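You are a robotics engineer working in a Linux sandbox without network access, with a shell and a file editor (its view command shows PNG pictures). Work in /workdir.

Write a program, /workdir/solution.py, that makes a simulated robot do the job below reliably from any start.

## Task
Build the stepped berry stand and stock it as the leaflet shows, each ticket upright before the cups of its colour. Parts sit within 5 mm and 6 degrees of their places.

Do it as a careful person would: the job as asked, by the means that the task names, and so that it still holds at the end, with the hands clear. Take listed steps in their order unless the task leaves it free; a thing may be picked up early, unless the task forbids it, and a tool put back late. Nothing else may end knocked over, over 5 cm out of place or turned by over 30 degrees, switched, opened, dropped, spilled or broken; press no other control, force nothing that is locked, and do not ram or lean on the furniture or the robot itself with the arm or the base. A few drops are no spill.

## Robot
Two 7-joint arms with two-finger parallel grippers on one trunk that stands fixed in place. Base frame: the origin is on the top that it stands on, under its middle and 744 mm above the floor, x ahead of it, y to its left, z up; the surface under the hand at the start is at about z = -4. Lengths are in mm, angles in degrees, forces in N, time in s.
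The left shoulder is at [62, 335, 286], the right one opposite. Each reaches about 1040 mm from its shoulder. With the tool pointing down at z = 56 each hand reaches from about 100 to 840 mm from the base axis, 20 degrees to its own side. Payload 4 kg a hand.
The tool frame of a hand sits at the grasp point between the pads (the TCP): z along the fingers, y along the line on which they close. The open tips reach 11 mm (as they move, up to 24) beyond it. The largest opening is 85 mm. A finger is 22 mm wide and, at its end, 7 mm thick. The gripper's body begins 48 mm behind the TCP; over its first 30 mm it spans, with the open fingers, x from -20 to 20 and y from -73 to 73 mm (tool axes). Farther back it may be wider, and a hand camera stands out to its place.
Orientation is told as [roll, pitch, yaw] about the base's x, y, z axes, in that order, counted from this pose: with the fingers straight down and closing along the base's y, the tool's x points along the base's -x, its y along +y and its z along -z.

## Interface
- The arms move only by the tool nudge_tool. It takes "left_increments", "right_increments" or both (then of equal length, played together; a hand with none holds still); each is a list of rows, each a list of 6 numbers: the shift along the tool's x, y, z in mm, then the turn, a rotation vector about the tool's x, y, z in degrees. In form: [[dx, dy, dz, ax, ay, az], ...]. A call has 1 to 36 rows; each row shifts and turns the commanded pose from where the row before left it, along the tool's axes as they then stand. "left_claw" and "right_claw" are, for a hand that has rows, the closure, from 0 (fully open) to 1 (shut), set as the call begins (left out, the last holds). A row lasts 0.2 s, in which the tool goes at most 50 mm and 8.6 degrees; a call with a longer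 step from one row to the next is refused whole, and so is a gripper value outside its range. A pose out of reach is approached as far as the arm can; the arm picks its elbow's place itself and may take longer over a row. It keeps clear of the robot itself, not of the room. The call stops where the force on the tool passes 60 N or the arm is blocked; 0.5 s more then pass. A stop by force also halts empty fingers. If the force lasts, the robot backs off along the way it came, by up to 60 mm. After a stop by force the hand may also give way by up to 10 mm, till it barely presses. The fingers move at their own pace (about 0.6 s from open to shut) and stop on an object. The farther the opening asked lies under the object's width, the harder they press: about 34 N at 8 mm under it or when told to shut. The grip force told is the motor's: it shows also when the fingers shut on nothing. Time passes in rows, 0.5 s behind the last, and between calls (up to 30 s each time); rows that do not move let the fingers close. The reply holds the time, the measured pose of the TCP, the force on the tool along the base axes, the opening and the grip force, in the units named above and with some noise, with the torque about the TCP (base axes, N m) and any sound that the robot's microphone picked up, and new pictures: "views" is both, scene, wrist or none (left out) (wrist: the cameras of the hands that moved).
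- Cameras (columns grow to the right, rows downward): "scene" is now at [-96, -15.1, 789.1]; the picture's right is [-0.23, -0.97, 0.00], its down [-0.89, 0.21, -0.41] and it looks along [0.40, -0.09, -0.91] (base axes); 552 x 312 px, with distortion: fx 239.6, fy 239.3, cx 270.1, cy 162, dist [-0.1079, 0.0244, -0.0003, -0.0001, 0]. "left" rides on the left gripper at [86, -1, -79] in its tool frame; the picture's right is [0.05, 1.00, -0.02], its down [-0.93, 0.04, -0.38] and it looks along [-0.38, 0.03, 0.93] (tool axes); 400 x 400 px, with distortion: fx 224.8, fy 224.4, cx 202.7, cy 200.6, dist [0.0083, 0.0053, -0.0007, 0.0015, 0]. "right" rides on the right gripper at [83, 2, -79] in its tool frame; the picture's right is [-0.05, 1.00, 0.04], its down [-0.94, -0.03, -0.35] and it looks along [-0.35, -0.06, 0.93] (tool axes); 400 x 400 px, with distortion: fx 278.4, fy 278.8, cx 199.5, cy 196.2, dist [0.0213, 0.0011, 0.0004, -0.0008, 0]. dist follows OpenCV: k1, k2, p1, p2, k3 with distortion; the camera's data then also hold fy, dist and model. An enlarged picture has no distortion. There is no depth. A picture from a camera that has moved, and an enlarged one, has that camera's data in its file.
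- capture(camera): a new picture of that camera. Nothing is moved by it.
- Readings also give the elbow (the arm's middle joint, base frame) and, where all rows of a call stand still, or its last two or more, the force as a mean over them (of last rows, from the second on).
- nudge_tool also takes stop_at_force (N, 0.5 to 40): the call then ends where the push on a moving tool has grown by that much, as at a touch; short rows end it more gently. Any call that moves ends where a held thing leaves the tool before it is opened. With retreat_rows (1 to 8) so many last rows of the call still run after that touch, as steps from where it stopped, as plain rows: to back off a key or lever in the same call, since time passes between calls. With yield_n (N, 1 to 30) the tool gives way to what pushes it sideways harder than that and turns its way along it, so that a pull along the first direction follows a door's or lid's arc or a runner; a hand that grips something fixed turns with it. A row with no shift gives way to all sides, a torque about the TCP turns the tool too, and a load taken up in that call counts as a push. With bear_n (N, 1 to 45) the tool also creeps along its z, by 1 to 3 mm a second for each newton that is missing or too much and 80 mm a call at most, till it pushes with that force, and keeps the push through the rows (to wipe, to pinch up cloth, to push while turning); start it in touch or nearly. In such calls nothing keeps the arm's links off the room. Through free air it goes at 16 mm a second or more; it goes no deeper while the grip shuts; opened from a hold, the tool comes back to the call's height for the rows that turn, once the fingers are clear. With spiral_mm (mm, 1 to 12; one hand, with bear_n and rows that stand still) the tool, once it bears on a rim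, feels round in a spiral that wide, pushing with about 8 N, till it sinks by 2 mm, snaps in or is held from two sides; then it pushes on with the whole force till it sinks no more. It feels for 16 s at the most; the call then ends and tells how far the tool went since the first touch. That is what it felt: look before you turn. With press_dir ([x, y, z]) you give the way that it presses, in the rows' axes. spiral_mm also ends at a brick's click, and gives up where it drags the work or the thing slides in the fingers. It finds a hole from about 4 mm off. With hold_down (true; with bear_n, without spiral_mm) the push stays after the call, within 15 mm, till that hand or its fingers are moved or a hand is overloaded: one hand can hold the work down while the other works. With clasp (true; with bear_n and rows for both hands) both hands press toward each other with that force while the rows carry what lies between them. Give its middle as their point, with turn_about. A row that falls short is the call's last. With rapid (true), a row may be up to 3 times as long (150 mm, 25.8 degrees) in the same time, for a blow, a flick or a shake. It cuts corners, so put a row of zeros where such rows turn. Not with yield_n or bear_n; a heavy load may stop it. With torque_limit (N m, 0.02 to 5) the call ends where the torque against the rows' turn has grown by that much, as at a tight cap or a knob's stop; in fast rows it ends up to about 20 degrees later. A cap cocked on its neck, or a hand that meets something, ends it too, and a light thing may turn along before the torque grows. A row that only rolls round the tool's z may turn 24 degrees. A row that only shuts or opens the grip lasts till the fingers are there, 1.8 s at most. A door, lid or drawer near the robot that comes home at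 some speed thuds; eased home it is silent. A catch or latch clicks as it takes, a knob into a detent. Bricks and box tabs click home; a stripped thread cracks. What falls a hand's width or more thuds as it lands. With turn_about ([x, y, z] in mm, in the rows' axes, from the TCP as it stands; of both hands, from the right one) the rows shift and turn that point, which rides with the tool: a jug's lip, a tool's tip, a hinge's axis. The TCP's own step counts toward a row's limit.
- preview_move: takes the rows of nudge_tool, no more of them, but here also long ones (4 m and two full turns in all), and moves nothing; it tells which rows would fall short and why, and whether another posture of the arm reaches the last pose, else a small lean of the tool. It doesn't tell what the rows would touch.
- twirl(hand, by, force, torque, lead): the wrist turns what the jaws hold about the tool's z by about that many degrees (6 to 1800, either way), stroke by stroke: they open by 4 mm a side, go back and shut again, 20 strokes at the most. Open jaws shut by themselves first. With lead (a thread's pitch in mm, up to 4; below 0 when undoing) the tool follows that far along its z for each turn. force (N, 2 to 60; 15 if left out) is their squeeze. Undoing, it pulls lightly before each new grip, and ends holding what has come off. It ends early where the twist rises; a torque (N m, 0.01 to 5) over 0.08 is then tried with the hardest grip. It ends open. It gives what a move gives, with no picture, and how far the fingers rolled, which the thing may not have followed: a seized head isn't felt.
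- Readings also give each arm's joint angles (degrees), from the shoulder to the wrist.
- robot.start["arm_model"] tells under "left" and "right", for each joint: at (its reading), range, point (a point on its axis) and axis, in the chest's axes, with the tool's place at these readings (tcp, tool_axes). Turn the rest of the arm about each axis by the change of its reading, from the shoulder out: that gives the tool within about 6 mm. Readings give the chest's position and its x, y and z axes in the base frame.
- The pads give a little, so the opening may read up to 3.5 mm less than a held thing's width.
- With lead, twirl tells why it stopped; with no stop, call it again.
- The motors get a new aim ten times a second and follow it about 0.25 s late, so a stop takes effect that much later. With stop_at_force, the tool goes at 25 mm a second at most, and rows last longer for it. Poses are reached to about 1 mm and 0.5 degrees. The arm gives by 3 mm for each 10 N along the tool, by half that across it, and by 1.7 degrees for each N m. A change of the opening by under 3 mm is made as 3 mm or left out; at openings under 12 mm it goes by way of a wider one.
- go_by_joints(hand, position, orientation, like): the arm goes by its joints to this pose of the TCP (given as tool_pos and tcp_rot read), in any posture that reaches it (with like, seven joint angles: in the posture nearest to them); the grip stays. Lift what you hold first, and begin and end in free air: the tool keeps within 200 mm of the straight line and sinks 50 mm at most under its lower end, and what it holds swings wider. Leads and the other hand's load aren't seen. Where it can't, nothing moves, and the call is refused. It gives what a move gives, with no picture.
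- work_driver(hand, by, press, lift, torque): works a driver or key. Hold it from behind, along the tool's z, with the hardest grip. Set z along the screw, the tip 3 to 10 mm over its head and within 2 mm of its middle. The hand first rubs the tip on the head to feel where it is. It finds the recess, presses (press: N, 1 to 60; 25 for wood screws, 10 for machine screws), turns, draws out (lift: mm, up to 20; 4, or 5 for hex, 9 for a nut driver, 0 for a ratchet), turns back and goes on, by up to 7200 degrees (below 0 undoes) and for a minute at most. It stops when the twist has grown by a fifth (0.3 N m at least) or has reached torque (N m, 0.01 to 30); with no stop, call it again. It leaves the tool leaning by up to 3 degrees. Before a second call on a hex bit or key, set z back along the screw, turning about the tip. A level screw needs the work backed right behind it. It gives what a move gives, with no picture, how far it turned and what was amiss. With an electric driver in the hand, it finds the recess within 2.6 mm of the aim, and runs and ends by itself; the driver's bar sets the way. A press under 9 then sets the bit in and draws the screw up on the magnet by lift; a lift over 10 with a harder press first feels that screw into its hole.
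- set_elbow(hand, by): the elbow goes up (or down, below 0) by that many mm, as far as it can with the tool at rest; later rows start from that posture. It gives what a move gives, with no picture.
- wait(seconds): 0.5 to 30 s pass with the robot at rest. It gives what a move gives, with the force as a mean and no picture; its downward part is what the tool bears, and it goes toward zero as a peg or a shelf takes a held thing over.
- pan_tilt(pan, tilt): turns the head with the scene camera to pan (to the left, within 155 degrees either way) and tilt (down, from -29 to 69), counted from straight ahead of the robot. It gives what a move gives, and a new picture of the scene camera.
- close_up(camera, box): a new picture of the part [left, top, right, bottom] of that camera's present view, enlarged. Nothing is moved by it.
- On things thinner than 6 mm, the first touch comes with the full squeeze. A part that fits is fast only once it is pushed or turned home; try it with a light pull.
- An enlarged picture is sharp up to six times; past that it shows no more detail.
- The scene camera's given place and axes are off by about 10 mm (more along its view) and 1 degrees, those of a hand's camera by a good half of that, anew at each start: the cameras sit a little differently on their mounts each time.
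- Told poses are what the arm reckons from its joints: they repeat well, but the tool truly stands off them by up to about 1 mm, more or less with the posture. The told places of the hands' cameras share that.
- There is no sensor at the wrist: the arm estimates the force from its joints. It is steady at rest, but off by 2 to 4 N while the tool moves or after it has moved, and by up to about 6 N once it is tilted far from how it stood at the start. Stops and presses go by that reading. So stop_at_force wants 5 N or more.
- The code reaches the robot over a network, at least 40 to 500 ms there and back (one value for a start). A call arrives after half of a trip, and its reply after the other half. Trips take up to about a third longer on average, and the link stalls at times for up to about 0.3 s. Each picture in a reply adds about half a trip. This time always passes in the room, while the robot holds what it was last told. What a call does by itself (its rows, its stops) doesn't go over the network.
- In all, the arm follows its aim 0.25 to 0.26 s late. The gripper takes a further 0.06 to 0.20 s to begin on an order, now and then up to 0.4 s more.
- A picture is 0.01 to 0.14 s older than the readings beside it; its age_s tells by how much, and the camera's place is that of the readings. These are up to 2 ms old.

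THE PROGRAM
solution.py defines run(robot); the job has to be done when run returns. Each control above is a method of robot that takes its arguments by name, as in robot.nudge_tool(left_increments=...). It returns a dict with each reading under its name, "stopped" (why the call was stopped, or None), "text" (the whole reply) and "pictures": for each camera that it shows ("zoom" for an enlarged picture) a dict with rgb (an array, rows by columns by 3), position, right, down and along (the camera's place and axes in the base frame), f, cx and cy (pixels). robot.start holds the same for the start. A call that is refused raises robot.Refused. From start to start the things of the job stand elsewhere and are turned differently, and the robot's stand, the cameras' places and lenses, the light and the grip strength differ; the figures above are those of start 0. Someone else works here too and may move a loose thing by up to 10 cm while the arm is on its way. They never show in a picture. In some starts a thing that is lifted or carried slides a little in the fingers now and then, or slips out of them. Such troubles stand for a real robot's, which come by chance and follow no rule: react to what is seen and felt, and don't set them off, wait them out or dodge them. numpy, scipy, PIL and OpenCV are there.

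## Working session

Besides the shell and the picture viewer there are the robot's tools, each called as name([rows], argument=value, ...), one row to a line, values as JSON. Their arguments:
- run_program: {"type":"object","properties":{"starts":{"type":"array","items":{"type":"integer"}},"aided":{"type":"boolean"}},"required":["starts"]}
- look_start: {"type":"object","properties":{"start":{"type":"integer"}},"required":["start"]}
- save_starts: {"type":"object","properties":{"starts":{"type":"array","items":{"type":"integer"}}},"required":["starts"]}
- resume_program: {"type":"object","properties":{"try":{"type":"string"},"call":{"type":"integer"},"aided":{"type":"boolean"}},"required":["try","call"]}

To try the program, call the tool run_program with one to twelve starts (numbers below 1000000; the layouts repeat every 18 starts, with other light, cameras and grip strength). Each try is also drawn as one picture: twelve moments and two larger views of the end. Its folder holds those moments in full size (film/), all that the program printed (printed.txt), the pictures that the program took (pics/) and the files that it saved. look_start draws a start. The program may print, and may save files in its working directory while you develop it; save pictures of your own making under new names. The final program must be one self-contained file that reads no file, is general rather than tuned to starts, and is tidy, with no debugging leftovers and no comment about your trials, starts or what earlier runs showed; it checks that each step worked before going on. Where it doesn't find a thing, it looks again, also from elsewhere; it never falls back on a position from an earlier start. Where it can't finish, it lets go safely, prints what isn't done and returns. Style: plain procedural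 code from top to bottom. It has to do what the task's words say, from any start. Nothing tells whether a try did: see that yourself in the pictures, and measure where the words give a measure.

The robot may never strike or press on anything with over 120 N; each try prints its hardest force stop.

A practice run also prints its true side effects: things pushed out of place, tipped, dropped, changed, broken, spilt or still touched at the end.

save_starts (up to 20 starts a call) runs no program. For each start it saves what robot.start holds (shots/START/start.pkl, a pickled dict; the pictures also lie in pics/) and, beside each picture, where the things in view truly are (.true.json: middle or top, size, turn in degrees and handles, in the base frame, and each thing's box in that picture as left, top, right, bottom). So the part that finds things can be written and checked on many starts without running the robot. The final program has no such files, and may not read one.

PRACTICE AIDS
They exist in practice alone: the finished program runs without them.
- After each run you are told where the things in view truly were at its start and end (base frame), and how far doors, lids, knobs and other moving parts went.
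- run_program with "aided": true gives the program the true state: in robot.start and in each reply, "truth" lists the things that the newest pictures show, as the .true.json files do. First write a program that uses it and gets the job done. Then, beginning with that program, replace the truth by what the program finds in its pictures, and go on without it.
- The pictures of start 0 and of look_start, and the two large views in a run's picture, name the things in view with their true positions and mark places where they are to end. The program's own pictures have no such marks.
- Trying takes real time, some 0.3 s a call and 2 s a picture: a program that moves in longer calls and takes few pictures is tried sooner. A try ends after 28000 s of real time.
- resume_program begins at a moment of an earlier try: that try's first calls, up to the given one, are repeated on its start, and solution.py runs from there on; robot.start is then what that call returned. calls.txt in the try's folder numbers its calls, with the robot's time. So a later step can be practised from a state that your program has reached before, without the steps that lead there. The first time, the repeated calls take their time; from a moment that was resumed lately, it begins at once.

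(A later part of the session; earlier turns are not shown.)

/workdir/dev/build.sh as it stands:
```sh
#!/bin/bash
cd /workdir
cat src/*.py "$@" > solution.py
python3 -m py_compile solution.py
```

```bash
cd /workdir && cat src/72_check.py
```

```text
# ---------------------------------------------------------------- checking by sight

def seated(w):
    return [thing for thing in w.things if thing.seat is not None]


def loose(w):
    return [thing for thing in w.things[1:] if thing.seat is None]


def lose(w, thing):
    thing.last_seen, thing.pose, thing.seat = middle_of(w, thing, thing.pose), None, None


def doubt(w, thing):
    """After a failed pick, a thing is looked at anew if it has fallen over or has been missed again and again."""
    if thing.pose is not None and not any(w.held.values()):
        if tilt_of(thing.pose) > 10 or sum(thing.misses.values()) % 3 == 0:
            lose(w, thing)


def whole_stand(w):
    """The plinth and all that sits on it as one thing."""
    edges, core = [w.plinth.edges], [w.plinth.core]
    for part in seated(w):
        seat = sized(np.eye(4), 1 / w.scale) @ sized(part.seat, w.scale)
        edges.append(moved_edges(part.edges, seat))
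        core.append(moved(part.blocks, seat))
    return varied(w.plinth, edges=np.vstack(edges), core=np.vstack(core))


def set_base(w, base, pose, leeway=0.0):
    """Notes a new place of the stand or of a slot; its anchor follows to within the leeway."""
    base.pose = shift(*pose[:2, 3], base.pose[2, 3]) @ turn(Z, yaw_of(pose))
    distance, angle = gap(base.pose, base.anchor)
    base.anchor = between(base.pose, base.anchor, leeway / max(distance, 2 * angle, leeway + 1e-6))
    for thing in seated(w):
        thing.pose = w.plinth.pose @ thing.seat


def overview(w):
    return snap_at(w, "scene", apply(w.plinth.pose, np.vstack([oblong(0, 0, z, 340, 290) for z in (0, 130)])))


def check_base(w, view, base):
    """Updates the place of the stand or of a slot from a close view; returns the share of its outline that was seen.

    The fit starts from the anchor, so that the errors of poor views do not add up.
    """
    shape = whole_stand(w) if base is w.plinth else base
    pose, support = refine(varied(w, things=loose(w)), [view], shape, base.anchor,
                           [1.2, 1.2, 1.2, 0.15, 0.15, 0.5], [8, 5, 3, 2, 2])
    print("  stand", d6(base.anchor, pose)[[0, 1, 2, 5]], round(support, 2))  # DEV
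    if support < 0.25 or gap(pose, base.anchor)[0] > 5:
        return 0.0
    set_base(w, base, pose, 0.7)
    return support


def follow_stand(w):
    """Updates the stand's place with the scene camera if it has been moved a little; tells whether it was seen."""
    view, stand, world = overview(w), whole_stand(w), varied(w, things=loose(w))
    pose, support = refine(world, [view], stand, stand.pose, [8, 8, 0.1, 0.01, 0.01, 3], [14, 12, 8, 5, 3, 2, 2])
    seen = support > 0.55 and len(visible_edges(world, view, stand, pose)) > 60
    print("  watch", d6(w.plinth.anchor, pose)[[0, 1, 5]], round(support, 2), len(visible_edges(world, view, stand, pose)))  # DEV
    if seen and sum(gap(pose, stand.anchor)) > 2:
        set_base(w, w.plinth, pose)
    return seen


def watch_stand(w, close):
    """Makes sure with the scene camera and a close view that the stand is still where it is thought to be."""
    seen = follow_stand(w)
    if check_base(w, close, w.plinth) < 0.55 and not seen:
        w.stand_lost = True
        raise Trouble("the stand is not seen where it was")


def check_loose(w, view, thing):
    """Updates the place of a thing that is about to be taken."""
    before = thing.pose
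    spin = 0.01 if thing.kind == "cup" and tilt_of(before) < 10 else 2
    pose, support = locate(w, view, thing, [3, 3, 0.3, 0.1, 0.1, spin])
    print("  loose", d6(before, pose)[[0, 1, 2, 5]], round(support, 2))  # DEV
    if support > TRUST[thing.kind]:
        thing.pose = pose
    elif not find_upright(w, view, thing, (before[:3, 3], 130)):
        lose(w, thing)
    if thing.pose is None or gap(before, thing.pose)[0] > 7:
        raise Trouble(f"the {thing.name} is not where it was")


def check_lean(w, thing):
    """Measures how a thing that was put into a wide groove has come to lean."""
    views = close_views(w, middle_of(w, thing, thing.pose), 250, ALL_ROUND)
    if views:
        thing.pose = best_match(w, views, thing, thing.pose @ turn(X, np.arange(-40, 41, 10)), ANYHOW)[0]
        print("  LEAN", tilt_of(thing.pose))  # DEV


def check_neighbours(w, view, thing, point):
    """Updates the places of the other loose things round the point, as far as the view shows them well."""
    for other in loose(w):
        if other is thing or other.pose is None:
            continue
        spots = apply(sized(other.pose, w.scale), other.spots)
        shown = open_to(w, view, spots) & ~hidden(spots, eye_of(w, view), part_blocks(w, [other]), 0)
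        if shown.mean() < 0.8 or length(spots - point).min() > 180:
            continue
        before = other.pose
        pose, trust = best_match(w, [view], other, [before], [4, 4, 0.1, 0.1, 0.1, 2])
        if trust > TRUST[other.kind]:
            other.pose = pose
        elif not find_upright(w, view, other, (before[:3, 3], 130)) and painted(w, [view], other, before) < 0.5:
            lose(w, other)
        if other.pose is None or gap(before, other.pose)[0] > 7:
            raise Trouble(f"the {other.name} has been moved")


def check_seat(w, views, thing):
    """Tells whether a part sits where it belongs; if not, it counts as lost."""
    shown = sum(len(visible_edges(w, view, thing, thing.pose)) for view in views)
    pose, support = refine(w, views, thing, thing.pose, [2, 2, 2, 2, 2, 2], [8, 5, 3, 2, 2])
    if thing.kind == "cup" and support < 0.65:
        tipped = thing.pose @ turn(Z, np.arange(0, 360, 60)) @ shift(z=5) @ turn(X, 14)
        askew = best_match(w, views, thing, tipped, ANYHOW)
        if askew[1] > support + 0.22:
            pose, support = askew
    distance, angle = misfit(thing, pose, thing.pose)
    print("  seat", thing.name, d6(thing.pose, pose), round(support, 2), shown)  # DEV
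    if shown > 11 * len(views) and (support < 0.35 or distance > 4.5 or angle > 5.5):
        lose(w, thing)
    return thing.seat is not None


# ---------------------------------------------------------------- watching what the fingers hold

def texture(view):
    """The view's fine detail, chiefly that of the hues, since light and shade change as a thing is carried."""
    logs = np.log(view.image + 12)
    logs -= 0.7 * logs.mean(-1, keepdims=True)
    return np.tanh((cv2.GaussianBlur(logs, (0, 0), 1.5) - cv2.GaussianBlur(logs, (0, 0), 5)) / 0.08)


def imprint(w, view, cup):
    """Points on the near side of a cup and the pattern that they show."""
    heights = np.r_[np.arange(1, 46, 1.5), np.arange(46, 62)]
    radii = np.interp(heights, [0, CUP.neck, CUP.neck + 0.5, CUP.rim + 0.5, CUP.rim + 1, 55, 62],
                      [CUP.foot_radius, CUP.neck_radius, CUP.rim_radius, CUP.rim_radius, CUP.mouth_radius, 16, 0])
    points = np.vstack([circle(0, 0, z, radius, int(2.5 * radius)) for z, radius in zip(heights, radii)]) * w.scale
    eye = apply(inverse(cup.pose), eye_of(w, view))
    points = points[(unit(points - np.minimum(points[:, 2:] + 2, 35) * Z) * unit(eye - points)).sum(1) > 0.2]
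    return points, sample(texture(view), project(lens_of(w, view) @ cup.pose, points))


def track_cup(w, view, grasp, cup):
    """The pose in which a held cup shows its imprint best, or None if it does not show it.

    Between the pads the cup can slide ahead, slide down, swing and tip sideways; these are sought from coarse to fine.
    """
    pose, (points, pattern), found = view.tool @ grasp.hold, grasp.imprint, []
    pivot = shift(*apply(pose, CUP.rim * w.scale * Z)) @ turn(Z, bearing(*view.tool[:2, 1]) - 90)
    weight = 1 - 0.85 * hidden(apply(cup.pose, points), eye_of(w, view), part_blocks(w, [cup]), 2)[:, None]
    image, pattern, matrix = texture(view), unit((pattern * weight).ravel()), lens_of(w, view)
    for slide in np.outer([0, -33, 33], [0, 0, 1, 0]):
        for steps, counts in (((2, 1.5, 3, 4), (3, 14, 6, 1)), ((1, 0.5, 1, 2), (2, 6, 5, 2)),
                              ((0.5, 0.25, 0.5, 0.6), (1, 3, 3, 2))):
            slides = slide + np.stack(np.meshgrid(*[np.arange(-n, n + 1) for n in counts]), -1).reshape(-1, 4) * steps
            poses = turn(Y, slides[:, 2]) @ turn(X, slides[:, 3])
            poses[:, 0, 3], poses[:, 2, 3] = slides[:, 0], -slides[:, 1]
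            poses = pivot @ poses @ inverse(pivot) @ pose
            seen = (sample(image, project(matrix @ some, points)) * weight for some in np.array_split(poses, 60))
            match = np.concatenate([unit(some.reshape(len(some), -1)) @ pattern for some in seen])
            best = np.argmax(match - (np.abs(slides) + np.abs(slides - grasp.slide)) @ [0.008, 0.001, 0.002, 0.005])
            slide = slides[best]
        found.append((match[best], slide, poses[best]))
        if match[best] > 0.45:
            break
    match, slide, pose = max(found, key=lambda entry: entry[0])
    print("  slide", slide, " match", round(match, 2), end="")  # DEV
    if match < 0.33:
        return None
    grasp.slide = slide
    return pose


def ends_in_place(w, view, thing, pose):
    """Tells whether the edges across a thin part are where the pose puts them; edge-on, they alone betray a slide."""
    edges = visible_edges(w, view, thing, pose)
    edges = edges[np.abs(edges[:, 4]) > 0.9]
    if len(edges) < 2:
        return True
    offset, strength = find_steps(view, *edge_pixels(lens_of(w, view) @ sized(pose, w.scale), edges), edges[:, 12:], 14)
    return strength @ (np.abs(offset) < 3.2) > 0.4 * (strength + 0.01).sum()


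def track_board(w, view, grasp, thing):
    """The pose of a held flat part; notes in the grasp when it has slid."""
    tool, axes = view.tool, shift(*-view.tool[:3, 3]) @ view.tool
    steady, support = refine(w, [view], thing, tool @ grasp.hold, [0.4, 0.8, 0.3, 0.3, 0.15, 0.3], [3, 2, 2], axes)
    print("  board", round(support, 2), end="")  # DEV
    if grasp.edge_on:
        grasp.slid |= grasp.false_alarms < 2 and not ends_in_place(w, view, thing, steady)
        print(" SLID" * bool(grasp.slid), end="")  # DEV
        grasp.evidence += support ** 4
        grasp.hold = between(grasp.hold, inverse(tool) @ steady, support ** 4 / grasp.evidence)
        return tool @ grasp.hold
    slid, better = locate(w, view, thing, [3, 0.8, 3, 0.4, 4, 0.4], axes)
    needed = 0.93 if thing.kind == "ticket" and support > 0.3 else 0.4  # a swung ticket's face looks much the same
    if better < needed or better < support + 0.05 or gap(slid, steady)[0] < 2.5 and support > 0.65:
        return steady
    print(" SLID", round(better, 2), end="")  # DEV
    grasp.hold = inverse(tool) @ slid
    return slid


def feels_load(w, hand):
    return w.reading[hand + "_width"] > 1.5 and grip_force(w, hand) > 0.2


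def check_hold(w, hand):
    """Updates how the thing sits in the fingers; returns the view."""
    view, thing, grasp = snap(w, hand), w.held[hand], w.grasp[hand]
    pose = track_cup(w, view, grasp, thing) if thing.kind == "cup" else None
    if pose is None and feels_load(w, hand):
        pose = thing.pose if thing.kind == "cup" else track_board(w, view, grasp, thing)
    if pose is None:
        w.held[hand] = None
        lose(w, thing)
        lost(w, hand)  # DEV
        set_fingers(w, hand, grasp.release)
        raise Trouble(f"the {thing.name} slipped out")
    print("  held", d6(view.tool, pose @ inverse(w.hold[hand])), w.reading[hand + "_width"], w.reading[hand + "_grip_force"])  # DEV
    thing.pose, w.hold[hand] = pose, inverse(view.tool) @ pose
    return view


def measure_slide(w, hand):
    """Shows the scene camera the face of a part that the hand's camera sees edge-on, to measure how it is held."""
    thing, grasp, side = w.held[hand], w.grasp[hand], np.sign(w.arms[hand].shoulder[1])
    back_off(w, hand)
    places = grid([240, 0], [421, 241], 60, [240, 300]) * [1, side, 1]
    facing = [shift(*place) @ turn(Z, bearing(*(w.head[:2, 3] - place[:2])) - 90) @ turn(X, 35) for place in places]
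    visit(w, hand, np.array([pose @ turn(Z, spin) @ DOWN for pose in facing for spin in (0, 180)]))
    close, tool = check_hold(w, hand), tool_of(w, hand)
    face, axes = snap_at(w, "scene", apply(thing.pose, thing.edges[:, :3] * 1.5 - 15 * Z)), shift(*-tool[:3, 3]) @ tool
    pose, support = locate(w, face, thing, [8, 0.5, 8, 0.3, 10, 0.3], axes)
    print("  MEASURE", d6(tool, pose @ inverse(w.hold[hand])), round(support, 2), end="")  # DEV
    if support > 0.5:
        pose = refine(w, [face, close], thing, pose, [3, 0.5, 3, 0.3, 3, 0.3], [6, 4, 3, 2, 2], axes)[0]
        pose = refine(w, [close], thing, pose, [2, 0.8, 0.2, 0.3, 0.1, 0.3], [5, 3, 2, 2], axes)[0]
        print("", d6(tool, pose @ inverse(w.hold[hand])))  # DEV
    if support > 0.5 and max(gap(pose, thing.pose)) > 1:
        thing.pose, grasp.evidence = pose, 0.2
        w.hold[hand] = grasp.hold = inverse(tool) @ pose
    else:
        grasp.false_alarms += 1
    grasp.slid = False
```

```bash
cd /workdir && cat src/75_move_parts.py; sed -n 1,175p src/20_shapes.py
```

```text
# ---------------------------------------------------------------- picking and placing

def take_hold(w, hand, thing, grip, tool):
    w.held[hand], w.hold[hand] = thing, inverse(tool) @ thing.pose
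    w.grasp[hand] = SimpleNamespace(release=grip.release, hold=w.hold[hand], origin=thing.pose, slid=False,
                                    edge_on=thing.kind in THIN and grip.width < 20, evidence=0.05, false_alarms=0,
                                    slide=np.zeros(4), aside=np.zeros(2))


def let_go(w, hand):
    """Opens the fingers a little, draws them back and opens them fully."""
    set_fingers(w, hand, w.grasp[hand].release)
    w.held[hand] = None
    glide(w, hand, tool_of(w, hand) @ shift(z=-60), 12)
    set_fingers(w, hand, 85)


def raise_load(w, hand, goal, pace, rest=1):
    nudge(w, hand, np.vstack([rows_between(tool_of(w, hand), goal, pace), np.zeros((rest, 6))]))
    check_hold(w, hand)
    if gap(tool_of(w, hand), goal)[0] > 3:
        glide(w, hand, goal, pace)


def close_in(w, hand, thing, on_thing):
    """Takes the tool by sight and feel to a pose that is given in the thing's frame."""
    check_loose(w, snap(w, hand), thing)
    if feel(w, hand, thing.pose @ on_thing, 5):
        raise Trouble(f"the fingers met something beside the {thing.name}")


def last_look(w, hand, thing):
    """Updates the place of the thing between the fingers; returns the view."""
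    view = snap(w, hand)
    pose, support = refine(w, [view], thing, thing.pose, [1.5, 1.5, 0.3, 0.1, 0.1, 1], [4, 3, 2, 2])
    if support > TRUST[thing.kind]:
        thing.pose = pose
    return view


def slide_on(w, hand, cup, on_cup, opening):
    """Narrows the fingers and then pushes them down over a cup's lid, step by step, until they are there or catch.

    Fingers that are held up short of the opening asked bite hard, so they are set anew until they stand no wider.
    """
    for spare in np.arange(0.45, -0.8, -0.03):
        set_fingers(w, hand, 0)
        if set_fingers(w, hand, opening + spare) < opening + 0.05:
            break
    play = w.reading[hand + "_width"] - opening - spare  # DEV
    up = Z if tilt_of(cup.pose) < 45 else unit(cup.pose[2, :3] - on_cup[:3, 1] * (cup.pose @ on_cup)[2, 1])
    for height in (38, 30):
        close_in(w, hand, cup, shift(*height * up) @ on_cup)
    tool, up, margin = tool_of(w, hand), cup.pose[:3, :3] @ up, 6.0
    unloaded = np.array(w.reading[hand + "_wrist_force"])
    trace = []  # DEV
    for _ in range(36):
        rows = rows_between(tool, shift(*-up * np.clip(0.5 + margin / 4, 0.5, 1.8)) @ tool, 1.1)
        push = (nudge(w, hand, rows)[hand + "_wrist_force"] - unloaded) @ up
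        trace.append("%.0f/%.1f/%.1f" % (push, w.reading[hand + "_width"] - opening - spare, w.reading[hand + "_grip_force"]))  # DEV
        margin = min(6 + 1.2 * w.reading[hand + "_grip_force"], 10.5) - push
        if margin < 0 or (tool_of(w, hand) - cup.pose @ on_cup)[:3, 3] @ up < 3:
            break
    print("  trace", round(spare, 2), round(play, 2), *trace)  # DEV


def lifts_cup(w, hand, cup, grip, least):
    """Tells whether the cup comes along, held with the least force or more, when the fingers are raised a little."""
    view, tool, rim = last_look(w, hand, cup), tool_of(w, hand), CUP.rim * w.scale * Z
    cup.pose = shift(*-tool[:3, 1] * apply(inverse(view.tool) @ cup.pose, rim)[1]) @ cup.pose
    take_hold(w, hand, cup, grip, view.tool)
    grasp = w.grasp[hand]
    grasp.imprint = imprint(w, view, cup)
    raise_load(w, hand, shift(z=6) @ tool, 6, 5)
    if length(apply(w.hold[hand], rim) - apply(grasp.hold, rim)) < 2 and grip_force(w, hand) >= least:
        return True
    glide(w, hand, tool, 3)
    w.held[hand], cup.pose = None, grasp.origin
    return False


def grip_cup(w, hand, cup, grip, on_cup):
    """Grips a cup as lightly as will hold it and tells whether it is held; its feel sets the next one's squeeze."""
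    for _ in range(2):
        slide_on(w, hand, cup, on_cup, grip.width - w.squeeze)
        passed, force = gap(tool_of(w, hand), cup.pose @ on_cup)[0] < 8.5, grip_force(w, hand)
        print("  slid", round(gap(tool_of(w, hand), cup.pose @ on_cup)[0], 1), end="")  # DEV
        print("  wedge", round(w.squeeze, 1), round(grip.width - w.reading[hand + "_width"], 1), round(force, 1), not passed)  # DEV
        held = passed and feels_load(w, hand) and lifts_cup(w, hand, cup, grip, 1.3 - 0.25 * len(cup.snags))
        limits = (-0.8, 0.4) if held else (0.4, 0.7) if passed else (-0.8, -0.4)
        change = np.clip((7.2 - force - 1.2 * w.squeeze) / 3.5, *limits)
        w.squeeze = np.clip(w.squeeze + change, CUP_SQUEEZE.least, CUP_SQUEEZE.most + 0.2 * min(len(cup.snags), 4))
        if held:
            return True
        if not passed:
            nudge(w, hand, rows_between(tool_of(w, hand), shift(z=4) @ tool_of(w, hand), 2))
        set_fingers(w, hand, grip.opening)
        glide(w, hand, cup.pose @ on_cup @ shift(z=-60), 10)
    cup.snags.append(tool_of(w, hand)[:3, 1])
    return False


def pinch(w, hand, opening):
    """Closes the fingers bit by bit until they press lightly; they take no short steps, so each begins wider."""
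    for opening in opening - 0.12 * np.arange(30):
        set_fingers(w, hand, opening + 3.6)
        set_fingers(w, hand, opening)
        if grip_force(w, hand) > 1.5:
            break


def grip_board(w, hand, thing, grip, on_thing):
    """Grips firmly, but a ticket only lightly where it is taken edge to edge; tells whether the fingers hold it."""
    for short in (28, 0):
        close_in(w, hand, thing, on_thing @ shift(z=-short))
    last_look(w, hand, thing)
    if thing.kind == "ticket" and grip.width > 20:
        set_fingers(w, hand, grip.width + 4)
        feel(w, hand, shift(z=-4) @ tool_of(w, hand), 1)
        pinch(w, hand, grip.width + 0.8)
    else:
        set_fingers(w, hand, grip.width - np.interp(w.strength, STRENGTHS, SQUEEZE))
    print("  grip", round(w.reading[hand + "_width"] - grip.width, 1), w.reading[hand + "_grip_force"])  # DEV
    if w.reading[hand + "_width"] < grip.width + 2.5 and feels_load(w, hand):
        take_hold(w, hand, thing, grip, tool_of(w, hand))
    return w.held[hand] is thing


def pick(w, plan):
    thing, hand = plan.thing, plan.hand
    print(thing.name, hand, "cost", round(plan.cost, 1), "lean", round(180 - tilt_of(plan.tool)), thing.pose[:3, 3])  # DEV
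    on_thing = inverse(thing.pose) @ plan.tool
    thing.misses[hand] += 1
    travel(w, other_hand(hand), PARKED)
    travel(w, hand, plan.joints)
    view = snap(w, hand)
    check_loose(w, view, thing)
    check_neighbours(w, view, thing, thing.pose[:3, 3])
    try:
        glide(w, hand, thing.pose @ on_thing @ shift(z=-60), 10, plan.grip.opening)
        if not (grip_cup if thing.kind == "cup" else grip_board)(w, hand, thing, plan.grip, on_thing):
            raise Trouble(f"the fingers did not get hold of the {thing.name}")
    except Trouble:
        if not w.held[hand]:
            set_fingers(w, hand, plan.grip.opening)
            glide(w, hand, plan.tool @ shift(z=-HOVER), 12)
        raise
    origin = w.grasp[hand].origin
    if thing.sunk and gap(thing.rack, origin)[0] < 8:
        thing.rack = shift(*origin[:2, 3], thing.rack[2, 3]) @ turn(Z, yaw_of(origin))
    thing.sunk = 0
    raise_load(w, hand, shift(z=LIFT) @ origin @ inverse(w.grasp[hand].hold), 8)


def carry_over(w, hand, targets):
    """Takes the held thing above the handiest of the targets; returns that target and the view from there."""
    thing, grasp = w.held[hand], w.grasp[hand]
    for _ in range(4):
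        if grasp.slid:
            measure_slide(w, hand)
        cost, tool, joints = best_approach(w, hand, thing, targets @ inverse(w.hold[hand]), grasp.release, False)
        if cost == np.inf:
            raise Trouble(f"the {thing.name} cannot be set down as it is held")
        target = tool @ w.hold[hand]
        travel(w, hand, joints)
        view = check_hold(w, hand)
        if not grasp.slid and max(gap(tool @ w.hold[hand], target)) < 8:
            break
    return target, view


def goals_of(thing, seated_pose):
    """The poses in which the thing may be let go into its seat."""
    return seated_pose @ shift(z=LET_GO[thing.kind]) @ likenesses(thing)


def sinks_in(w, hand, aim):
    """Lowers the held thing to the aim, a cup in two stages lest it swing far round; tells whether it got there."""
    thing, tool = w.held[hand], aim @ inverse(w.hold[hand])
    entry, free = ENTRY[thing.kind] * w.scale, LET_GO[thing.kind]
    for height in (entry + 6, entry + 3):
        glide(w, hand, shift(z=height) @ tool, 4)
    for height in [entry - 5.5] * (thing.kind == "cup") + [free - 1]:
        feel(w, hand, shift(z=height) @ tool, 2.5)
        check_hold(w, hand)
        short, angle = abs((thing.pose - aim)[2, 3] - max(height, free)), misfit(thing, thing.pose, aim)[1]
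        print("  in", d6(aim, thing.pose))  # DEV
        if short > 0.42 * (entry - free) or angle > (5 if thing.colour else 2.5):
            return False
    return True


def insert(w, hand, base, seat):
    """Sets the held thing into a seat of the base; returns the seat turned the way in which the thing went in."""
    thing, grasp, planned = w.held[hand], w.grasp[hand], w.hold[hand]
    for attempt, (x, y) in enumerate(PROBES[:3] if thing.kind == "cup" else PROBES):
        grasp.slid |= attempt == 2 and grasp.edge_on
        swung = gap(planned, w.hold[hand])[1] > 10
        if swung:
            back_off(w, hand)
        if attempt == 0 or grasp.slid or swung:
            target, view = carry_over(w, hand, goals_of(thing, base.pose @ seat))
            seat, planned = inverse(base.pose) @ target @ shift(z=-LET_GO[thing.kind]), w.hold[hand]
            if base is w.plinth:
                watch_stand(w, view)
        glide(w, hand, base.pose @ seat @ shift(x, y, ENTRY[thing.kind] * w.scale + 10) @ inverse(w.hold[hand]), 8)
        check_base(w, check_hold(w, hand), base)
        if grasp.slid and attempt % 3 < 2:
            continue
        aim = shift(*grasp.aside) @ base.pose @ seat @ shift(x, y)
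        thing.sunk = RACK.depth * (base is not w.plinth)
        if sinks_in(w, hand, aim):
            let_go(w, hand)
            thing.pose = base.pose @ seat
            return seat
        thing.sunk = 0
        if thing.kind == "cup":  # one that has caught on the pocket's edge leans toward the pocket's middle
            grasp.aside += 2 * thing.pose[:2, 2] / max(length(thing.pose[:2, 2]), 0.03)
            print("  aside", grasp.aside)  # DEV
        glide(w, hand, shift(z=8) @ tool_of(w, hand), 4)
    raise Trouble(f"the {thing.name} did not go into its seat")


def put_down(w, hand, rests):
    """Sets the held thing down in one of the poses."""
    thing = w.held[hand]
    rest, view = carry_over(w, hand, rests)
    check_neighbours(w, view, thing, rest[:3, 3])
    if any(gap(rest, slot)[0] < 1 for slot in free_slots(w, thing)):
        insert(w, hand, new_thing("slot", rest), np.eye(4))
        return
    glide(w, hand, shift(z=30) @ rest @ inverse(w.hold[hand]), 8)
    check_hold(w, hand)
    glide(w, hand, shift(z=20) @ rest @ inverse(w.hold[hand]), 6)
    feel(w, hand, shift(z=-1.5) @ rest @ inverse(w.hold[hand]), 2.5)
    let_go(w, hand)
    thing.pose = rest
    if thing.kind == "ticket" and 5 < tilt_of(rest) < 20:
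        thing.sunk = RACK.depth
        check_lean(w, thing)


def shove(w, plan):
    travel(w, other_hand(plan.hand), PARKED)
    travel(w, plan.hand, plan.joints)
    check_loose(w, snap(w, plan.hand), plan.thing)
    glide(w, plan.hand, plan.tool @ shift(z=-60), 10, 0)
    touched, end = feel(w, plan.hand, plan.tool, 4), shift(*plan.stroke) @ plan.tool
    if plan.on_top:
        nudge(w, plan.hand, np.vstack([np.zeros((6, 6)), rows_between(plan.tool, end, 5)]), bear_n=9)
    elif not touched:
        feel(w, plan.hand, end, 4)
    lose(w, plan.thing)


def fetch(w, name, seat):
    """Picks up a thing of that name so that it can go into the seat, by way of a rest if need be; returns the hand."""
    choice = [thing for thing in loose(w) if thing.name == name and thing.pose is not None]
    if not choice:
        raise Trouble(f"no {name} was found")
    goals, options = goals_of(choice[0], w.plinth.pose @ seat), grips(w, choice[0])
    strays = [thing for thing in choice if thing.last_seen is not None]
    for _ in range(6):
        plan = plan_fetch(w, strays, options, goals) or plan_fetch(w, choice, options, goals)
        if not plan:
            break
        try:
            pick(w, plan)
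        except Trouble:
            doubt(w, plan.thing)
            raise
        if gap(plan.target, goals[0])[0] < 1:
            return plan.hand
        put_down(w, plan.hand, plan.target @ likenesses(plan.thing))
    for thing in choice if not plan else ():
        level = thing.kind in THIN and abs(thing.pose[2, 1]) > 0.99
        plan = level and plan_shove(w, thing, True) or not thing.sunk and plan_shove(w, thing, False)
        if plan:
            shove(w, plan)
            raise Trouble(f"the {name} had to be slid into the open")
    for thing in strays:
        lose(w, thing)
    raise Trouble(f"no {name} can be taken to its seat")


def set_aside(w, hand):
    """Puts the held thing in a safe place, or else lets it go just above where it was."""
    thing, grasp = w.held[hand], w.grasp[hand]
    back_off(w, hand)
    for rests in rest_choices(w, thing):
        tools = rests @ inverse(w.hold[hand])
        if len(rests) and best_approach(w, hand, thing, tools, grasp.release, False)[0] < np.inf:
            put_down(w, hand, rests)
            return
    put_down(w, hand, shift(z=6) @ grasp.origin[None])
    lose(w, thing)


def lower_here(w, hand):
    thing = w.held[hand]
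    feel(w, hand, shift(z=w.table - heights(w, thing, thing.pose)[0]) @ tool_of(w, hand), 5)
    let_go(w, hand)


# ---------------------------------------------------------------- shapes of the parts

def block(low, high, rounding=0.0):
    """A box with rounded edges as one row: axes, middle, half sizes, rounding."""
    low, high = np.asarray(low, float), np.asarray(high, float)
    return np.r_[np.eye(3).ravel(), (low + high) / 2, np.abs(high - low) / 2 - rounding, rounding]


def rod(a, b, radius):
    along = unit(np.subtract(b, a))
    side = unit(np.cross(along, np.eye(3)[np.argmin(np.abs(along))]))
    return np.r_[side, np.cross(along, side), along, np.add(a, b) / 2, 0, 0, length(np.subtract(b, a)) / 2, radius]


def moved(blocks, pose, scale=1.0):
    blocks = np.reshape(blocks, (-1, 16))
    axes = blocks[:, :9].reshape(-1, 3, 3) @ pose[:3, :3].T
    return np.c_[axes.reshape(-1, 9), apply(pose, blocks[:, 9:12] * scale), blocks[:, 12:] * scale]


def within_blocks(points, blocks):
    """Coordinates of points in the axes of each block."""
    axes = blocks[:, :9].reshape(-1, 3, 3)
    local = points @ axes.reshape(-1, 3).T - np.einsum("nij,nj->ni", axes, blocks[:, 9:12]).ravel()
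    return local.reshape(*points.shape[:-1], -1, 3)


def oblong(x, y, z, size_x, size_y):
    return np.array([[-1, -1, 0], [1, -1, 0], [1, 1, 0], [-1, 1, 0]]) * [size_x / 2, size_y / 2, 0] + [x, y, z]


def circle(x, y, z, radius, count=32):
    angle = np.arange(count) * 2 * np.pi / count
    return np.c_[x + radius * np.cos(angle), y + radius * np.sin(angle), np.full(count, z)]


def edge(a, b, inner, outer, tint, spacing):
    """Samples of an edge that shows while the face on its left is seen and the other is not.

    A row holds the place, the edge's direction, the two faces' normals and the colour weights.
    """
    count = max(1, round(length(b - a) / spacing))
    share = (np.arange(count)[:, None] + 1) / (count + 1)
    return np.c_[a + (b - a) * share, np.tile(np.r_[unit(b - a), inner, outer, tint], (count, 1))]


def moved_edges(edges, pose, scale=1.0):
    directions = edges[:, 3:12].reshape(-1, 3) @ pose[:3, :3].T
    return np.c_[apply(pose, edges[:, :3] * scale), directions.reshape(-1, 9), edges[:, 12:]]


def solid_edges(low, high, tint, spacing, parts="low high wall"):
    """Outline samples of the solid between two rings that run anticlockwise as seen from beyond the second."""
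    up = unit(high.mean(0) - low.mean(0))
    walls = unit(np.cross(np.roll(low, -1, 0) - low, high - low))
    rows = []
    for i, wall in enumerate(walls):
        j = (i + 1) % len(walls)
        for part, a, b, other in (("low", low[i], low[j], -up), ("high", high[j], high[i], up),
                                  ("wall", low[j], high[j], walls[j])):
            if part in parts:
                rows += [edge(a, b, wall, other, tint, spacing), edge(b, a, other, wall, tint, spacing)]
    return np.vstack(rows)


def ring_edges(ring, tint, spacing):
    """Samples of a patch or hole on an upward face."""
    return np.vstack([edge(a, b, Z, -Z, tint, spacing) for a, b in zip(ring, np.roll(ring, -1, 0))])


def plinth_shape():
    p = PLINTH
    edges = [solid_edges(oblong(0, 0, 0, p.length, p.width), oblong(0, 0, p.height, p.length, p.width), WOODEN, 14),
             ring_edges(oblong(0, p.rail_y, p.rail_top, p.rail_length, p.rail_width), BRIGHT, 10)]
    for i in (-1, 1):
        groove = oblong(i * p.groove_x, p.groove_y, p.height, p.groove_width, p.groove_length)
        edges.append(ring_edges(groove, -BRIGHT, 5))
    for i in (-1, 0, 1):
        edges.append(ring_edges(oblong(i * p.pitch, p.rail_y, p.rail_top, p.slot_length, p.slot_width), -BRIGHT, 6))
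    blocks = [block([-p.length / 2, -p.width / 2, 0], [p.length / 2, p.width / 2, p.height]),
              block([-p.rail_length / 2, p.rail_y - p.rail_width / 2, 0],
                    [p.rail_length / 2, p.rail_y + p.rail_width / 2, p.rail_top])]
    spots = np.vstack([circle(0, 0, p.height, 100, 8), oblong(0, 0, p.height, 200, 200)])
    return np.vstack(edges), np.array(blocks), spots


def side_shape():
    s = SIDE
    profile, edges, blocks = [[-1.5 * s.run, 0, 0]], [], []
    for i in range(3):
        x, top = (i - 1) * s.run, s.low + i * s.rise
        profile += [[x - s.run / 2, 0, top], [x + s.run / 2, 0, top]]
        peg = circle(x, 0, top, s.peg_radius, 16)
        edges += [solid_edges(peg, peg + s.peg_shoulder * Z, WOODEN, 4),
                  ring_edges(oblong(x, 0, top, s.run, s.thickness), CHALKY, 6),
                  edge(*oblong(x, 0, top, s.run, s.thickness)[[3, 0]], Z, -Z, CHALKY, 1.5)]
        blocks += [block([x - s.run / 2, -s.thickness / 2, 0], [1.5 * s.run, s.thickness / 2, top]),
                   block([x - 2.7, -2.7, top], [x + 2.7, 2.7, top + s.peg_height])]
    profile = np.array(profile + [[1.5 * s.run, 0, 0]])
    edges.append(solid_edges(profile - Y * s.thickness / 2, profile + Y * s.thickness / 2, CHALKY, 6))
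    spots = [[(i - 1) * s.run + x, 0, s.low + i * s.rise - z]
             for i in range(3) for x, z in ((-24, 7), (-12, 1), (12, 1), (24, 7))]
    return np.vstack(edges), np.array(blocks), np.array(spots)


def tread_shape():
    t = TREAD
    edges = [solid_edges(oblong(0, 0, 0, t.length, t.width), oblong(0, 0, t.height, t.length, t.width), WOODEN, 8)]
    edges += [ring_edges(circle(i * t.pitch, 0, t.height, t.pocket_radius), -BRIGHT, 8) for i in (-1, 0, 1)]
    edges += [ring_edges(circle(i * t.hole_x, 0, t.height, t.hole_radius, 16), -BRIGHT, 8) for i in (-1, 1)]
    blocks = [block([-t.length / 2, -t.width / 2, 0], [t.length / 2, t.width / 2, t.height])]
    return np.vstack(edges), np.array(blocks), np.vstack([oblong(0, 0, t.height, x, 34) for x in (74, 200, 254)])


def ticket_shape(tint):
    t = TICKET
    edges = solid_edges(oblong(0, 0, 0, t.length, t.thickness), oblong(0, 0, t.height, t.length, t.thickness), tint, 2)
    blocks = [block([-t.length / 2, -t.thickness / 2, 0], [t.length / 2, t.thickness / 2, t.height])]
    return edges, np.array(blocks), np.array([[x, 0, z] for x in (-22, -18, 18, 22) for z in (20, 36)])


def slot_shape():
    """One ticket's share of the bar in which the tickets are laid out."""
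    size = PLINTH.pitch, RACK.bar_width
    bar = solid_edges(oblong(0, 0, -RACK.floor, *size), oblong(0, 0, RACK.bar_top, *size), WOODEN, 3)
    slot = ring_edges(oblong(0, 0, RACK.bar_top, PLINTH.slot_length, PLINTH.slot_width), -BRIGHT, 2)
    blocks = [block([-size[0] / 2, -size[1] / 2, -RACK.floor], [size[0] / 2, size[1] / 2, RACK.bar_top])]
    return np.vstack([bar[np.abs(bar[:, 3]) > 0.9], slot]), np.array(blocks), oblong(0, 0, RACK.bar_top, 40, 18)


def cup_shape(tint):
    c = CUP
    collar = circle(0, 0, c.neck, c.rim_radius, 48)
    edges = [solid_edges(circle(0, 0, 0, c.foot_radius), circle(0, 0, c.neck, c.neck_radius), tint, 3, "low wall"),
             solid_edges(collar, circle(0, 0, c.rim, c.rim_radius, 48), BRIGHT, 8, "low high"),
             ring_edges(circle(0, 0, c.rim, c.mouth_radius, 48), -BRIGHT, 8)]
    spots = np.vstack([circle(0, 0, z, radius, 8) for z, radius in ((2, 15), (25, 18), (49, 18), (58, 9))])
    body = [moved([block([-19, -7, 30], [19, 7, c.neck])], spin) for spin in turn(Z, [0, 45, 90, 135])]
    return np.vstack(edges), np.vstack([block([-14, -14, c.rim], [14, 14, 0.93 * c.height]), *body]), spots


def leaflet_shape():
    size = LEAFLET.width, LEAFLET.height
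    blocks = [block([-size[0] / 2, 0, -6], [size[0] / 2, size[1], 0])]
    spots = oblong(0, size[1] / 2, 0, *np.subtract(size, 50))
    return ring_edges(oblong(0, size[1] / 2, 0, *size), BRIGHT, 12), np.array(blocks), spots


def new_thing(kind, pose=None, colour=None):
    """A thing has edges to fit, spots that show its paint, a core that hides its own edges and blocks to avoid."""
    shape, paint = {"plinth": (plinth_shape, "wood"), "side": (side_shape, "white"), "tread": (tread_shape, "wood"),
                    "ticket": (ticket_shape, colour), "cup": (cup_shape, colour), "slot": (slot_shape, "wood"),
                    "leaflet": (leaflet_shape, "white")}[kind]
    edges, core, spots = shape(COLOURS[colour]) if colour else shape()
    blocks = core
    if kind == "cup":
        blocks = np.array([rod(24 * Z, CUP.rim * Z, CUP.rim_radius), block([-18, -18, -1], [18, 18, 30], 9)])
    return SimpleNamespace(kind=kind, colour=colour, name=f"{colour or ''} {kind}".strip(), pose=pose, edges=edges,
                           spots=spots, paint=paint, core=core, blocks=blocks, seat=None, rack=None, last_seen=None,
                           anchor=pose, misses=dict.fromkeys(HANDS, 0), snags=[], sunk=RACK.depth * (kind in THIN))


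def sized(pose, scale):
    return pose @ np.diag([scale, scale, scale, 1.0])


def middle_of(w, thing, pose):
    return apply(sized(pose, w.scale), thing.spots.mean(0))


def heights(w, thing, pose):
    """The levels of the thing's lowest and highest point."""
    return np.percentile(apply(sized(pose, w.scale), thing.edges[:, :3])[:, 2], [0, 100])
```

```bash
cd /workdir && cat dev/off.py dev/ed.py; grep -n "def snap" -A48 src/40_act.py | head -110
```

```text
import sys,pickle;sys.path.insert(0,'/workdir')
import solution as S
from solution import *
np.set_printoptions(precision=2,suppress=True,linewidth=200)
def world(st):
    return SimpleNamespace(reading=st,arms={h:read_arm(st,h) for h in HANDS},correction={c:np.zeros(7) for c in HANDS+('scene',)},scale=1.0,things=[])
def mkview(w,p):
    P=shift(*p['position']);P[:3,:3]=Rotation.from_matrix(np.array([p['right'],p['down'],p['along']]).T).as_matrix()
    w.reading=p['read']
    return SimpleNamespace(camera=p['cam'],pose=P,focal=p['f'],middle=np.array([p['cx'],p['cy']]),image=p['rgb'].astype(np.float32),robot=np.vstack([arm_blocks(w,h) for h in HANDS]+[mast_blocks()]))
def draw(w,v,things,k=2):
    im=cv2.resize(np.clip(v.image,0,255).astype(np.uint8),None,fx=k,fy=k,interpolation=cv2.INTER_CUBIC)
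    for t in things:
        e=visible_edges(w,v,t,t.pose)
        for u in project(lens_of(w,v)@sized(t.pose,w.scale),e[:,:3]):
            cv2.circle(im,tuple(int(round(x)) for x in ((u+.5)*k-.5)*8),7,(0,255,255),-1,cv2.LINE_AA,3)
    return im
def sheet(ims,cols,out='/workdir/pics/a.png'):
    h=max(i.shape[0] for i in ims);wd=max(i.shape[1] for i in ims)
    W=np.zeros((h*((len(ims)+cols-1)//cols),wd*cols,3),np.uint8)
    for i,im in enumerate(ims): W[i//cols*h:i//cols*h+im.shape[0],i%cols*wd:i%cols*wd+im.shape[1]]=im
    cv2.imwrite(out,W[...,::-1])
COL={'cran':'red','blue':'blue','goos':'green'}
def from_truth(t):
    k=t['name'].split()[-1]
    return new_thing(k,shift(*t['centre'][:2],t['foot_top_z'][0])@turn(Z,t['yaw']),COL.get(t['name'][:4]))
def flat(x): return twist([x[0],x[1],x[2],0,0,x[3]])
import glob,os,time
def rundir(r): return sorted(glob.glob(f'/workdir/runs/{r}*'))[-1]
def calls(r): return sorted(int(os.path.basename(f)[1:5]) for f in glob.glob(rundir(r)+'/v*.pkl'))
_shape={}
def loadv(r,n):
    v,d=pickle.load(open(rundir(r)+'/v%04d.pkl'%n,'rb'))
    v=SimpleNamespace(**v);v.image=cv2.imdecode(v.image,1).astype(np.float32);w=SimpleNamespace(**d)
    for t in w.things:
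        if t.name not in _shape: _shape[t.name]=new_thing(t.kind,None,t.colour)
        for k in('edges','spots','core','blocks'): setattr(t,k,getattr(_shape[t.name],k))
    w.plinth=w.things[0];w.held={h:None if i is None else w.things[i] for h,i in w.held.items()}
    for h in HANDS:
        if w.held[h]: w.held[h].pose=tool_of(w,h)@w.hold[h]
    return w,v
def show(r,ns,cols=4,k=1,marks=True):
    ims=[]
    for n in ns:
        w,v=loadv(r,n);im=draw(w,v,[t for t in w.things if t.pose is not None and marks],k).copy()
        cv2.putText(im,str(n),(2,14),0,.5,(255,255,0));ims.append(im)
    sheet(ims,cols)
import builtins; print = S.print = builtins.print
def checkpoints(r): return sorted(int(os.path.basename(f)[1:5]) for f in glob.glob(rundir(r)+'/w*.pkl'))
def loadw(r,n=None):
    w=SimpleNamespace(**pickle.load(open(rundir(r)+'/w%04d.pkl'%(n if n and n>0 else checkpoints(r)[n or 0]),'rb')))
    for t in w.things:
        f=new_thing(t.kind,None,t.colour)
        for k,x in vars(f).items():
            if k in('edges','spots','core','blocks','misses') or not hasattr(t,k): setattr(t,k,x)
    return w
def chainplan(w,t,goals):
    t0=time.time();out=[];G=grips(w,t)
    for i in range(4):
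        p=plan_fetch(w,[t],G,goals);d=p and gap(p.target,goals[0])[0]<1
        if not p:
            p=plan_shove(w,t)
            if not p: out.append('FAIL');break
            out.append('shove %s %d %s'%(p.hand[0],round(180-tilt_of(p.tool)),np.round(p.stroke[:2]))); t.pose=shift(*p.stroke)@t.pose; continue
        out.append('%s w%d %d>%d %s'%(p.hand[0],p.grip.width,round(180-tilt_of(p.tool)),round(180-tilt_of(p.target@p.grip.pose)),'seat' if d else 'slot' if any(gap(p.target,s)[0]<1 for s in free_slots(w,t)) else 't%d'%round(tilt_of(p.target))))
        if d: break
        t.pose=p.target
    return ' | '.join(out),round(time.time()-t0)
def small(r,ns,cols=5,px=330,only=True,out='/workdir/pics/a.png'):
    ims=[]
    for n in ns:
        rr=r
        if isinstance(n,tuple): rr,n=n
        w,v=loadv(rr,n);held=[t for t in w.held.values() if t]
        im=draw(w,v,held if held and only else [t for t in w.things if t.pose is not None and t.colour],1)
        im=cv2.resize(im,(px,int(px*im.shape[0]/im.shape[1])),interpolation=cv2.INTER_AREA); im=(255*(im/255)**0.7).astype(np.uint8)
        cv2.putText(im,str(n),(2,14),0,.5,(255,255,0));ims.append(im)
    sheet(ims,cols,out)
def sub(f,a,b,n=1):
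    f='/workdir/src/'+f.replace('.py','')+'.py';s=open(f).read();assert s.count(a)>=1,(f,a);open(f,'w').write(s.replace(a,b) if n==0 else s.replace(a,b,n))
def cut(f,a,b,new):
    f='/workdir/src/'+f.replace('.py','')+'.py';s=open(f).read();i=s.index(a);j=s.index(b,i+1) if b else len(s);open(f,'w').write(s[:i]+new+s[j:])
198:def snap(w, camera, box=None):
199-    """An undistorted view, white balanced, with the robot's shape at that moment, less the camera's own housing.
200-
201-    The told poses of a hand and of its camera jitter against each other, so a hand's view has a tool pose of its own.
202-    """
203-    box = [int(value) for value in ([0, 0, *w.cameras[camera]["size"]] if box is None else box)]
204-    picture = call(w, "close_up", camera=camera, box=box)["pictures"]["zoom"]
205-    pose, robot = camera_pose(picture), np.vstack([arm_blocks(w, "left"), arm_blocks(w, "right"), mast_blocks()[:-1]])
206-    view = SimpleNamespace(camera=camera, pose=pose, focal=picture["f"], middle=np.r_[picture["cx"], picture["cy"]],
207-                           image=(picture["rgb"] * w.balance[camera]).astype(np.float32), maps={},
208-                           robot=robot[block_distances(pose[:3, 3], robot) > 25])
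209-    if camera in HANDS:
210-        w.mount[camera] = between(w.mount[camera], inverse(tool_of(w, camera)) @ pose, 0.12)
211-        view.tool = pose @ inverse(w.mount[camera])
212-    return view
213-
214-
215:def snap_at(w, camera, points):
216-    """An enlarged view that frames the points as far as the camera sees them."""
217-    data = w.cameras[camera]
218-    pose = w.head if camera == "scene" else tool_of(w, camera) @ w.mount[camera]
219-    seen = apply(inverse(pose @ twist(w.correction[camera])), points)
220-    flat = np.clip(seen[:, :2] / np.maximum(seen[:, 2:], 1), -1.5, 1.5)
221-    radius = (flat ** 2).sum(1, keepdims=True)
222-    size, (first, second) = data["size"], data.get("dist", (0, 0))[:2]
223-    pixels = np.clip(flat * (1 + first * radius + second * radius ** 2) * data["f"] + [data["cx"], data["cy"]], 0, size)
224-    span = size * np.clip((np.ptp(pixels, axis=0) / size).max(), 0.22, 1)
225-    corner = np.clip((pixels.min(0) + pixels.max(0) - span) / 2, 0, size - span)
226-    return snap(w, camera, np.r_[corner, corner + span])
227-
228-
229-def turn_head(w, pan, tilt):
230-    w.head = camera_pose(call(w, "pan_tilt", pan=float(pan), tilt=float(tilt))["pictures"]["scene"])
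231-
232-
233-def stitched(tiles):
234-    """One view from enlarged views that were taken from the same place."""
235-    focal = tiles[0].focal
236-    middle = np.max([tile.middle * focal / tile.focal for tile in tiles], 0)
237-    size = middle + np.max([(tile.image.shape[1::-1] - tile.middle) * focal / tile.focal for tile in tiles], 0)
238-    total = 0
239-    for tile in tiles:
240-        zoom = focal / tile.focal
241-        weight = np.outer(*[np.hanning(count) for count in tile.image.shape[:2]])[..., None] ** 2 + 1e-6
242-        total += cv2.warpAffine((np.dstack([tile.image, np.ones_like(weight)]) * weight).astype(np.float32),
243-                                np.c_[zoom * np.eye(2), middle - zoom * tile.middle], tuple(size.astype(int)))
244-    return varied(tiles[0], middle=middle, image=total[..., :3] / np.maximum(total[..., 3:], 1e-12))
245-
246-
247-def panorama(w):
248-    size = w.cameras["scene"]["size"]
249-    corners = [np.array([x, y]) for y in (0, 0.32, 0.64) for x in (0, 0.32, 0.64)]
250-    return stitched([snap(w, "scene", np.r_[corner * size, (corner + 0.36) * size]) for corner in corners])
251-
252-
```

```bash
cd /workdir && cat > dev/short.py <<'E'
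_checkpoint = checkpoint
_K = [0]
def checkpoint(w):
    _checkpoint(w)
    _K[0] += 1
    if _K[0] > 1: raise SystemExit
E
dev/build.sh dev/quiet.py dev/short.py; nproc; free -g | head -2; df -h /workdir | tail -1
```

```text
2
               total        used        free      shared  buff/cache   available
Mem:               3           0           3           0           0           3
/dev/vda        252G   22G   60G  27% /
```

run_program(starts=[36007], aided=true)

```text
start 36007: the program ran to its end; ended at 182 s after 83 calls; force stops 0; side effects: none; picture: runs/076_start36007/film.png
truly, at the start (base frame, mm): grooved plinth middle [368.0, -36.0, 8.0], turned -97.0 degrees; stepped side middle [560.0, 278.0, 58.0], turned 63.0 degrees; stepped side middle [608.0, 254.0, 58.0], turned 63.0 degrees; cup tread middle [201.0, 293.0, -3.0], turned 81.0 degrees; cup tread middle [319.0, 358.0, -3.0], turned -102.0 degrees; cup tread middle [445.0, 294.0, -3.0], turned -105.0 degrees; cranberry cup middle [177.0, -87.0, 26.0], turned 75.0 degrees; cranberry cup middle [353.0, -294.0, 26.0], turned -91.0 degrees; cranberry cup middle [265.0, -329.0, 26.0], turned 169.0 degrees; cranberry ticket middle [439.0, -354.0, 16.0], turned -98.0 degrees; blueberry cup middle [531.0, -306.0, 26.0], turned 112.0 degrees; blueberry cup middle [609.0, -430.0, 26.0], turned 5.0 degrees; blueberry cup middle [174.0, -217.0, 26.0], turned 99.0 degrees; blueberry ticket middle [427.0, -433.0, 16.0], turned 82.0 degrees; gooseberry cup middle [147.0, 110.0, 26.0], turned -50.0 degrees; gooseberry cup middle [154.0, -368.0, 26.0], turned 163.0 degrees
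truly, at the end (base frame, mm): grooved plinth middle [368.0, -36.0, 8.0], turned -97.0 degrees; stepped side middle [560.0, 278.0, 58.0], turned 63.0 degrees; stepped side middle [608.0, 254.0, 58.0], turned 63.0 degrees; cup tread middle [201.0, 293.0, -3.0], turned 81.0 degrees; cup tread middle [319.0, 358.0, -3.0], turned -102.0 degrees; cup tread middle [445.0, 294.0, -3.0], turned -105.0 degrees; cranberry cup middle [177.0, -87.0, 26.0], turned 75.0 degrees; cranberry cup middle [353.0, -294.0, 26.0], turned -91.0 degrees; cranberry cup middle [265.0, -329.0, 26.0], turned 169.0 degrees; cranberry ticket middle [439.0, -354.0, 16.0], turned -98.0 degrees; blueberry cup middle [531.0, -306.0, 26.0], turned 112.0 degrees; blueberry cup middle [609.0, -430.0, 26.0], turned 5.0 degrees; blueberry cup middle [174.0, -217.0, 26.0], turned 99.0 degrees; blueberry ticket middle [427.0, -433.0, 16.0], turned 82.0 degrees; gooseberry cup middle [147.0, 110.0, 26.0], turned -50.0 degrees; gooseberry cup middle [154.0, -368.0, 26.0], turned 163.0 degrees
```

```bash
cd /workdir && cp dev/final_v3.py solution.py; cat runs/076*/log.txt | cut -c1-900
```

```text
strength 71.0
strength 76.8
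strength 78.3
strength 77.9
strength 76.2
strength 77.6
calibrated {'left': array([ 3.17, -2.88, -9.24, -0.11, -0.87,  0.13, -0.05]), 'right': array([ 1.31, -3.19, 14.11, -0.54,  0.38,  0.38,  0.08]), 'scene': array([ 4.7 ,  8.99,  9.42, -1.16,  0.23, -0.29,  0.03])} [0.98 0.98 1.   1.   0.99 1.   1.   0.98 0.99 0.95 0.97 0.99 0.99 1.   0.96 0.98 0.9  0.88 0.77 0.94 0.77 0.9  0.67 0.62 0.9  0.79 0.88 0.98 0.98] [367.82 -36.19  -9.62] -97.17802548414122 311.23705214550364
  tread 0.98  tread 0.95  tread 0.95  side 0.79  side 0.75  red cup 0.95  green cup 0.86  blue cup 0.91  red cup 0.94  green cup 0.79  blue cup 0.91  red cup 0.94  green cup 0.0  blue cup 0.89  red ticket 1.0  green ticket 1.0  blue ticket 1.0  green cup 0.83looked [ 196.19 -503.22   -9.62] []
leaflet ['red', 'blue', 'green'] [21 22] [np.float64(41.82013494318182), np.float64(39.94593394886363), np.float64(35.45081676136363)]
== call 78 clock 167.5 cpu 30
side left cost 3.1 lean 0 [607.36 253.35  -5.54]
  loose [ 0.42 -0.28  0.01  0.19] 0.99
  side 0.3Trying again: the side has been moved.
== call 83 clock 181.1 cpu 31
```

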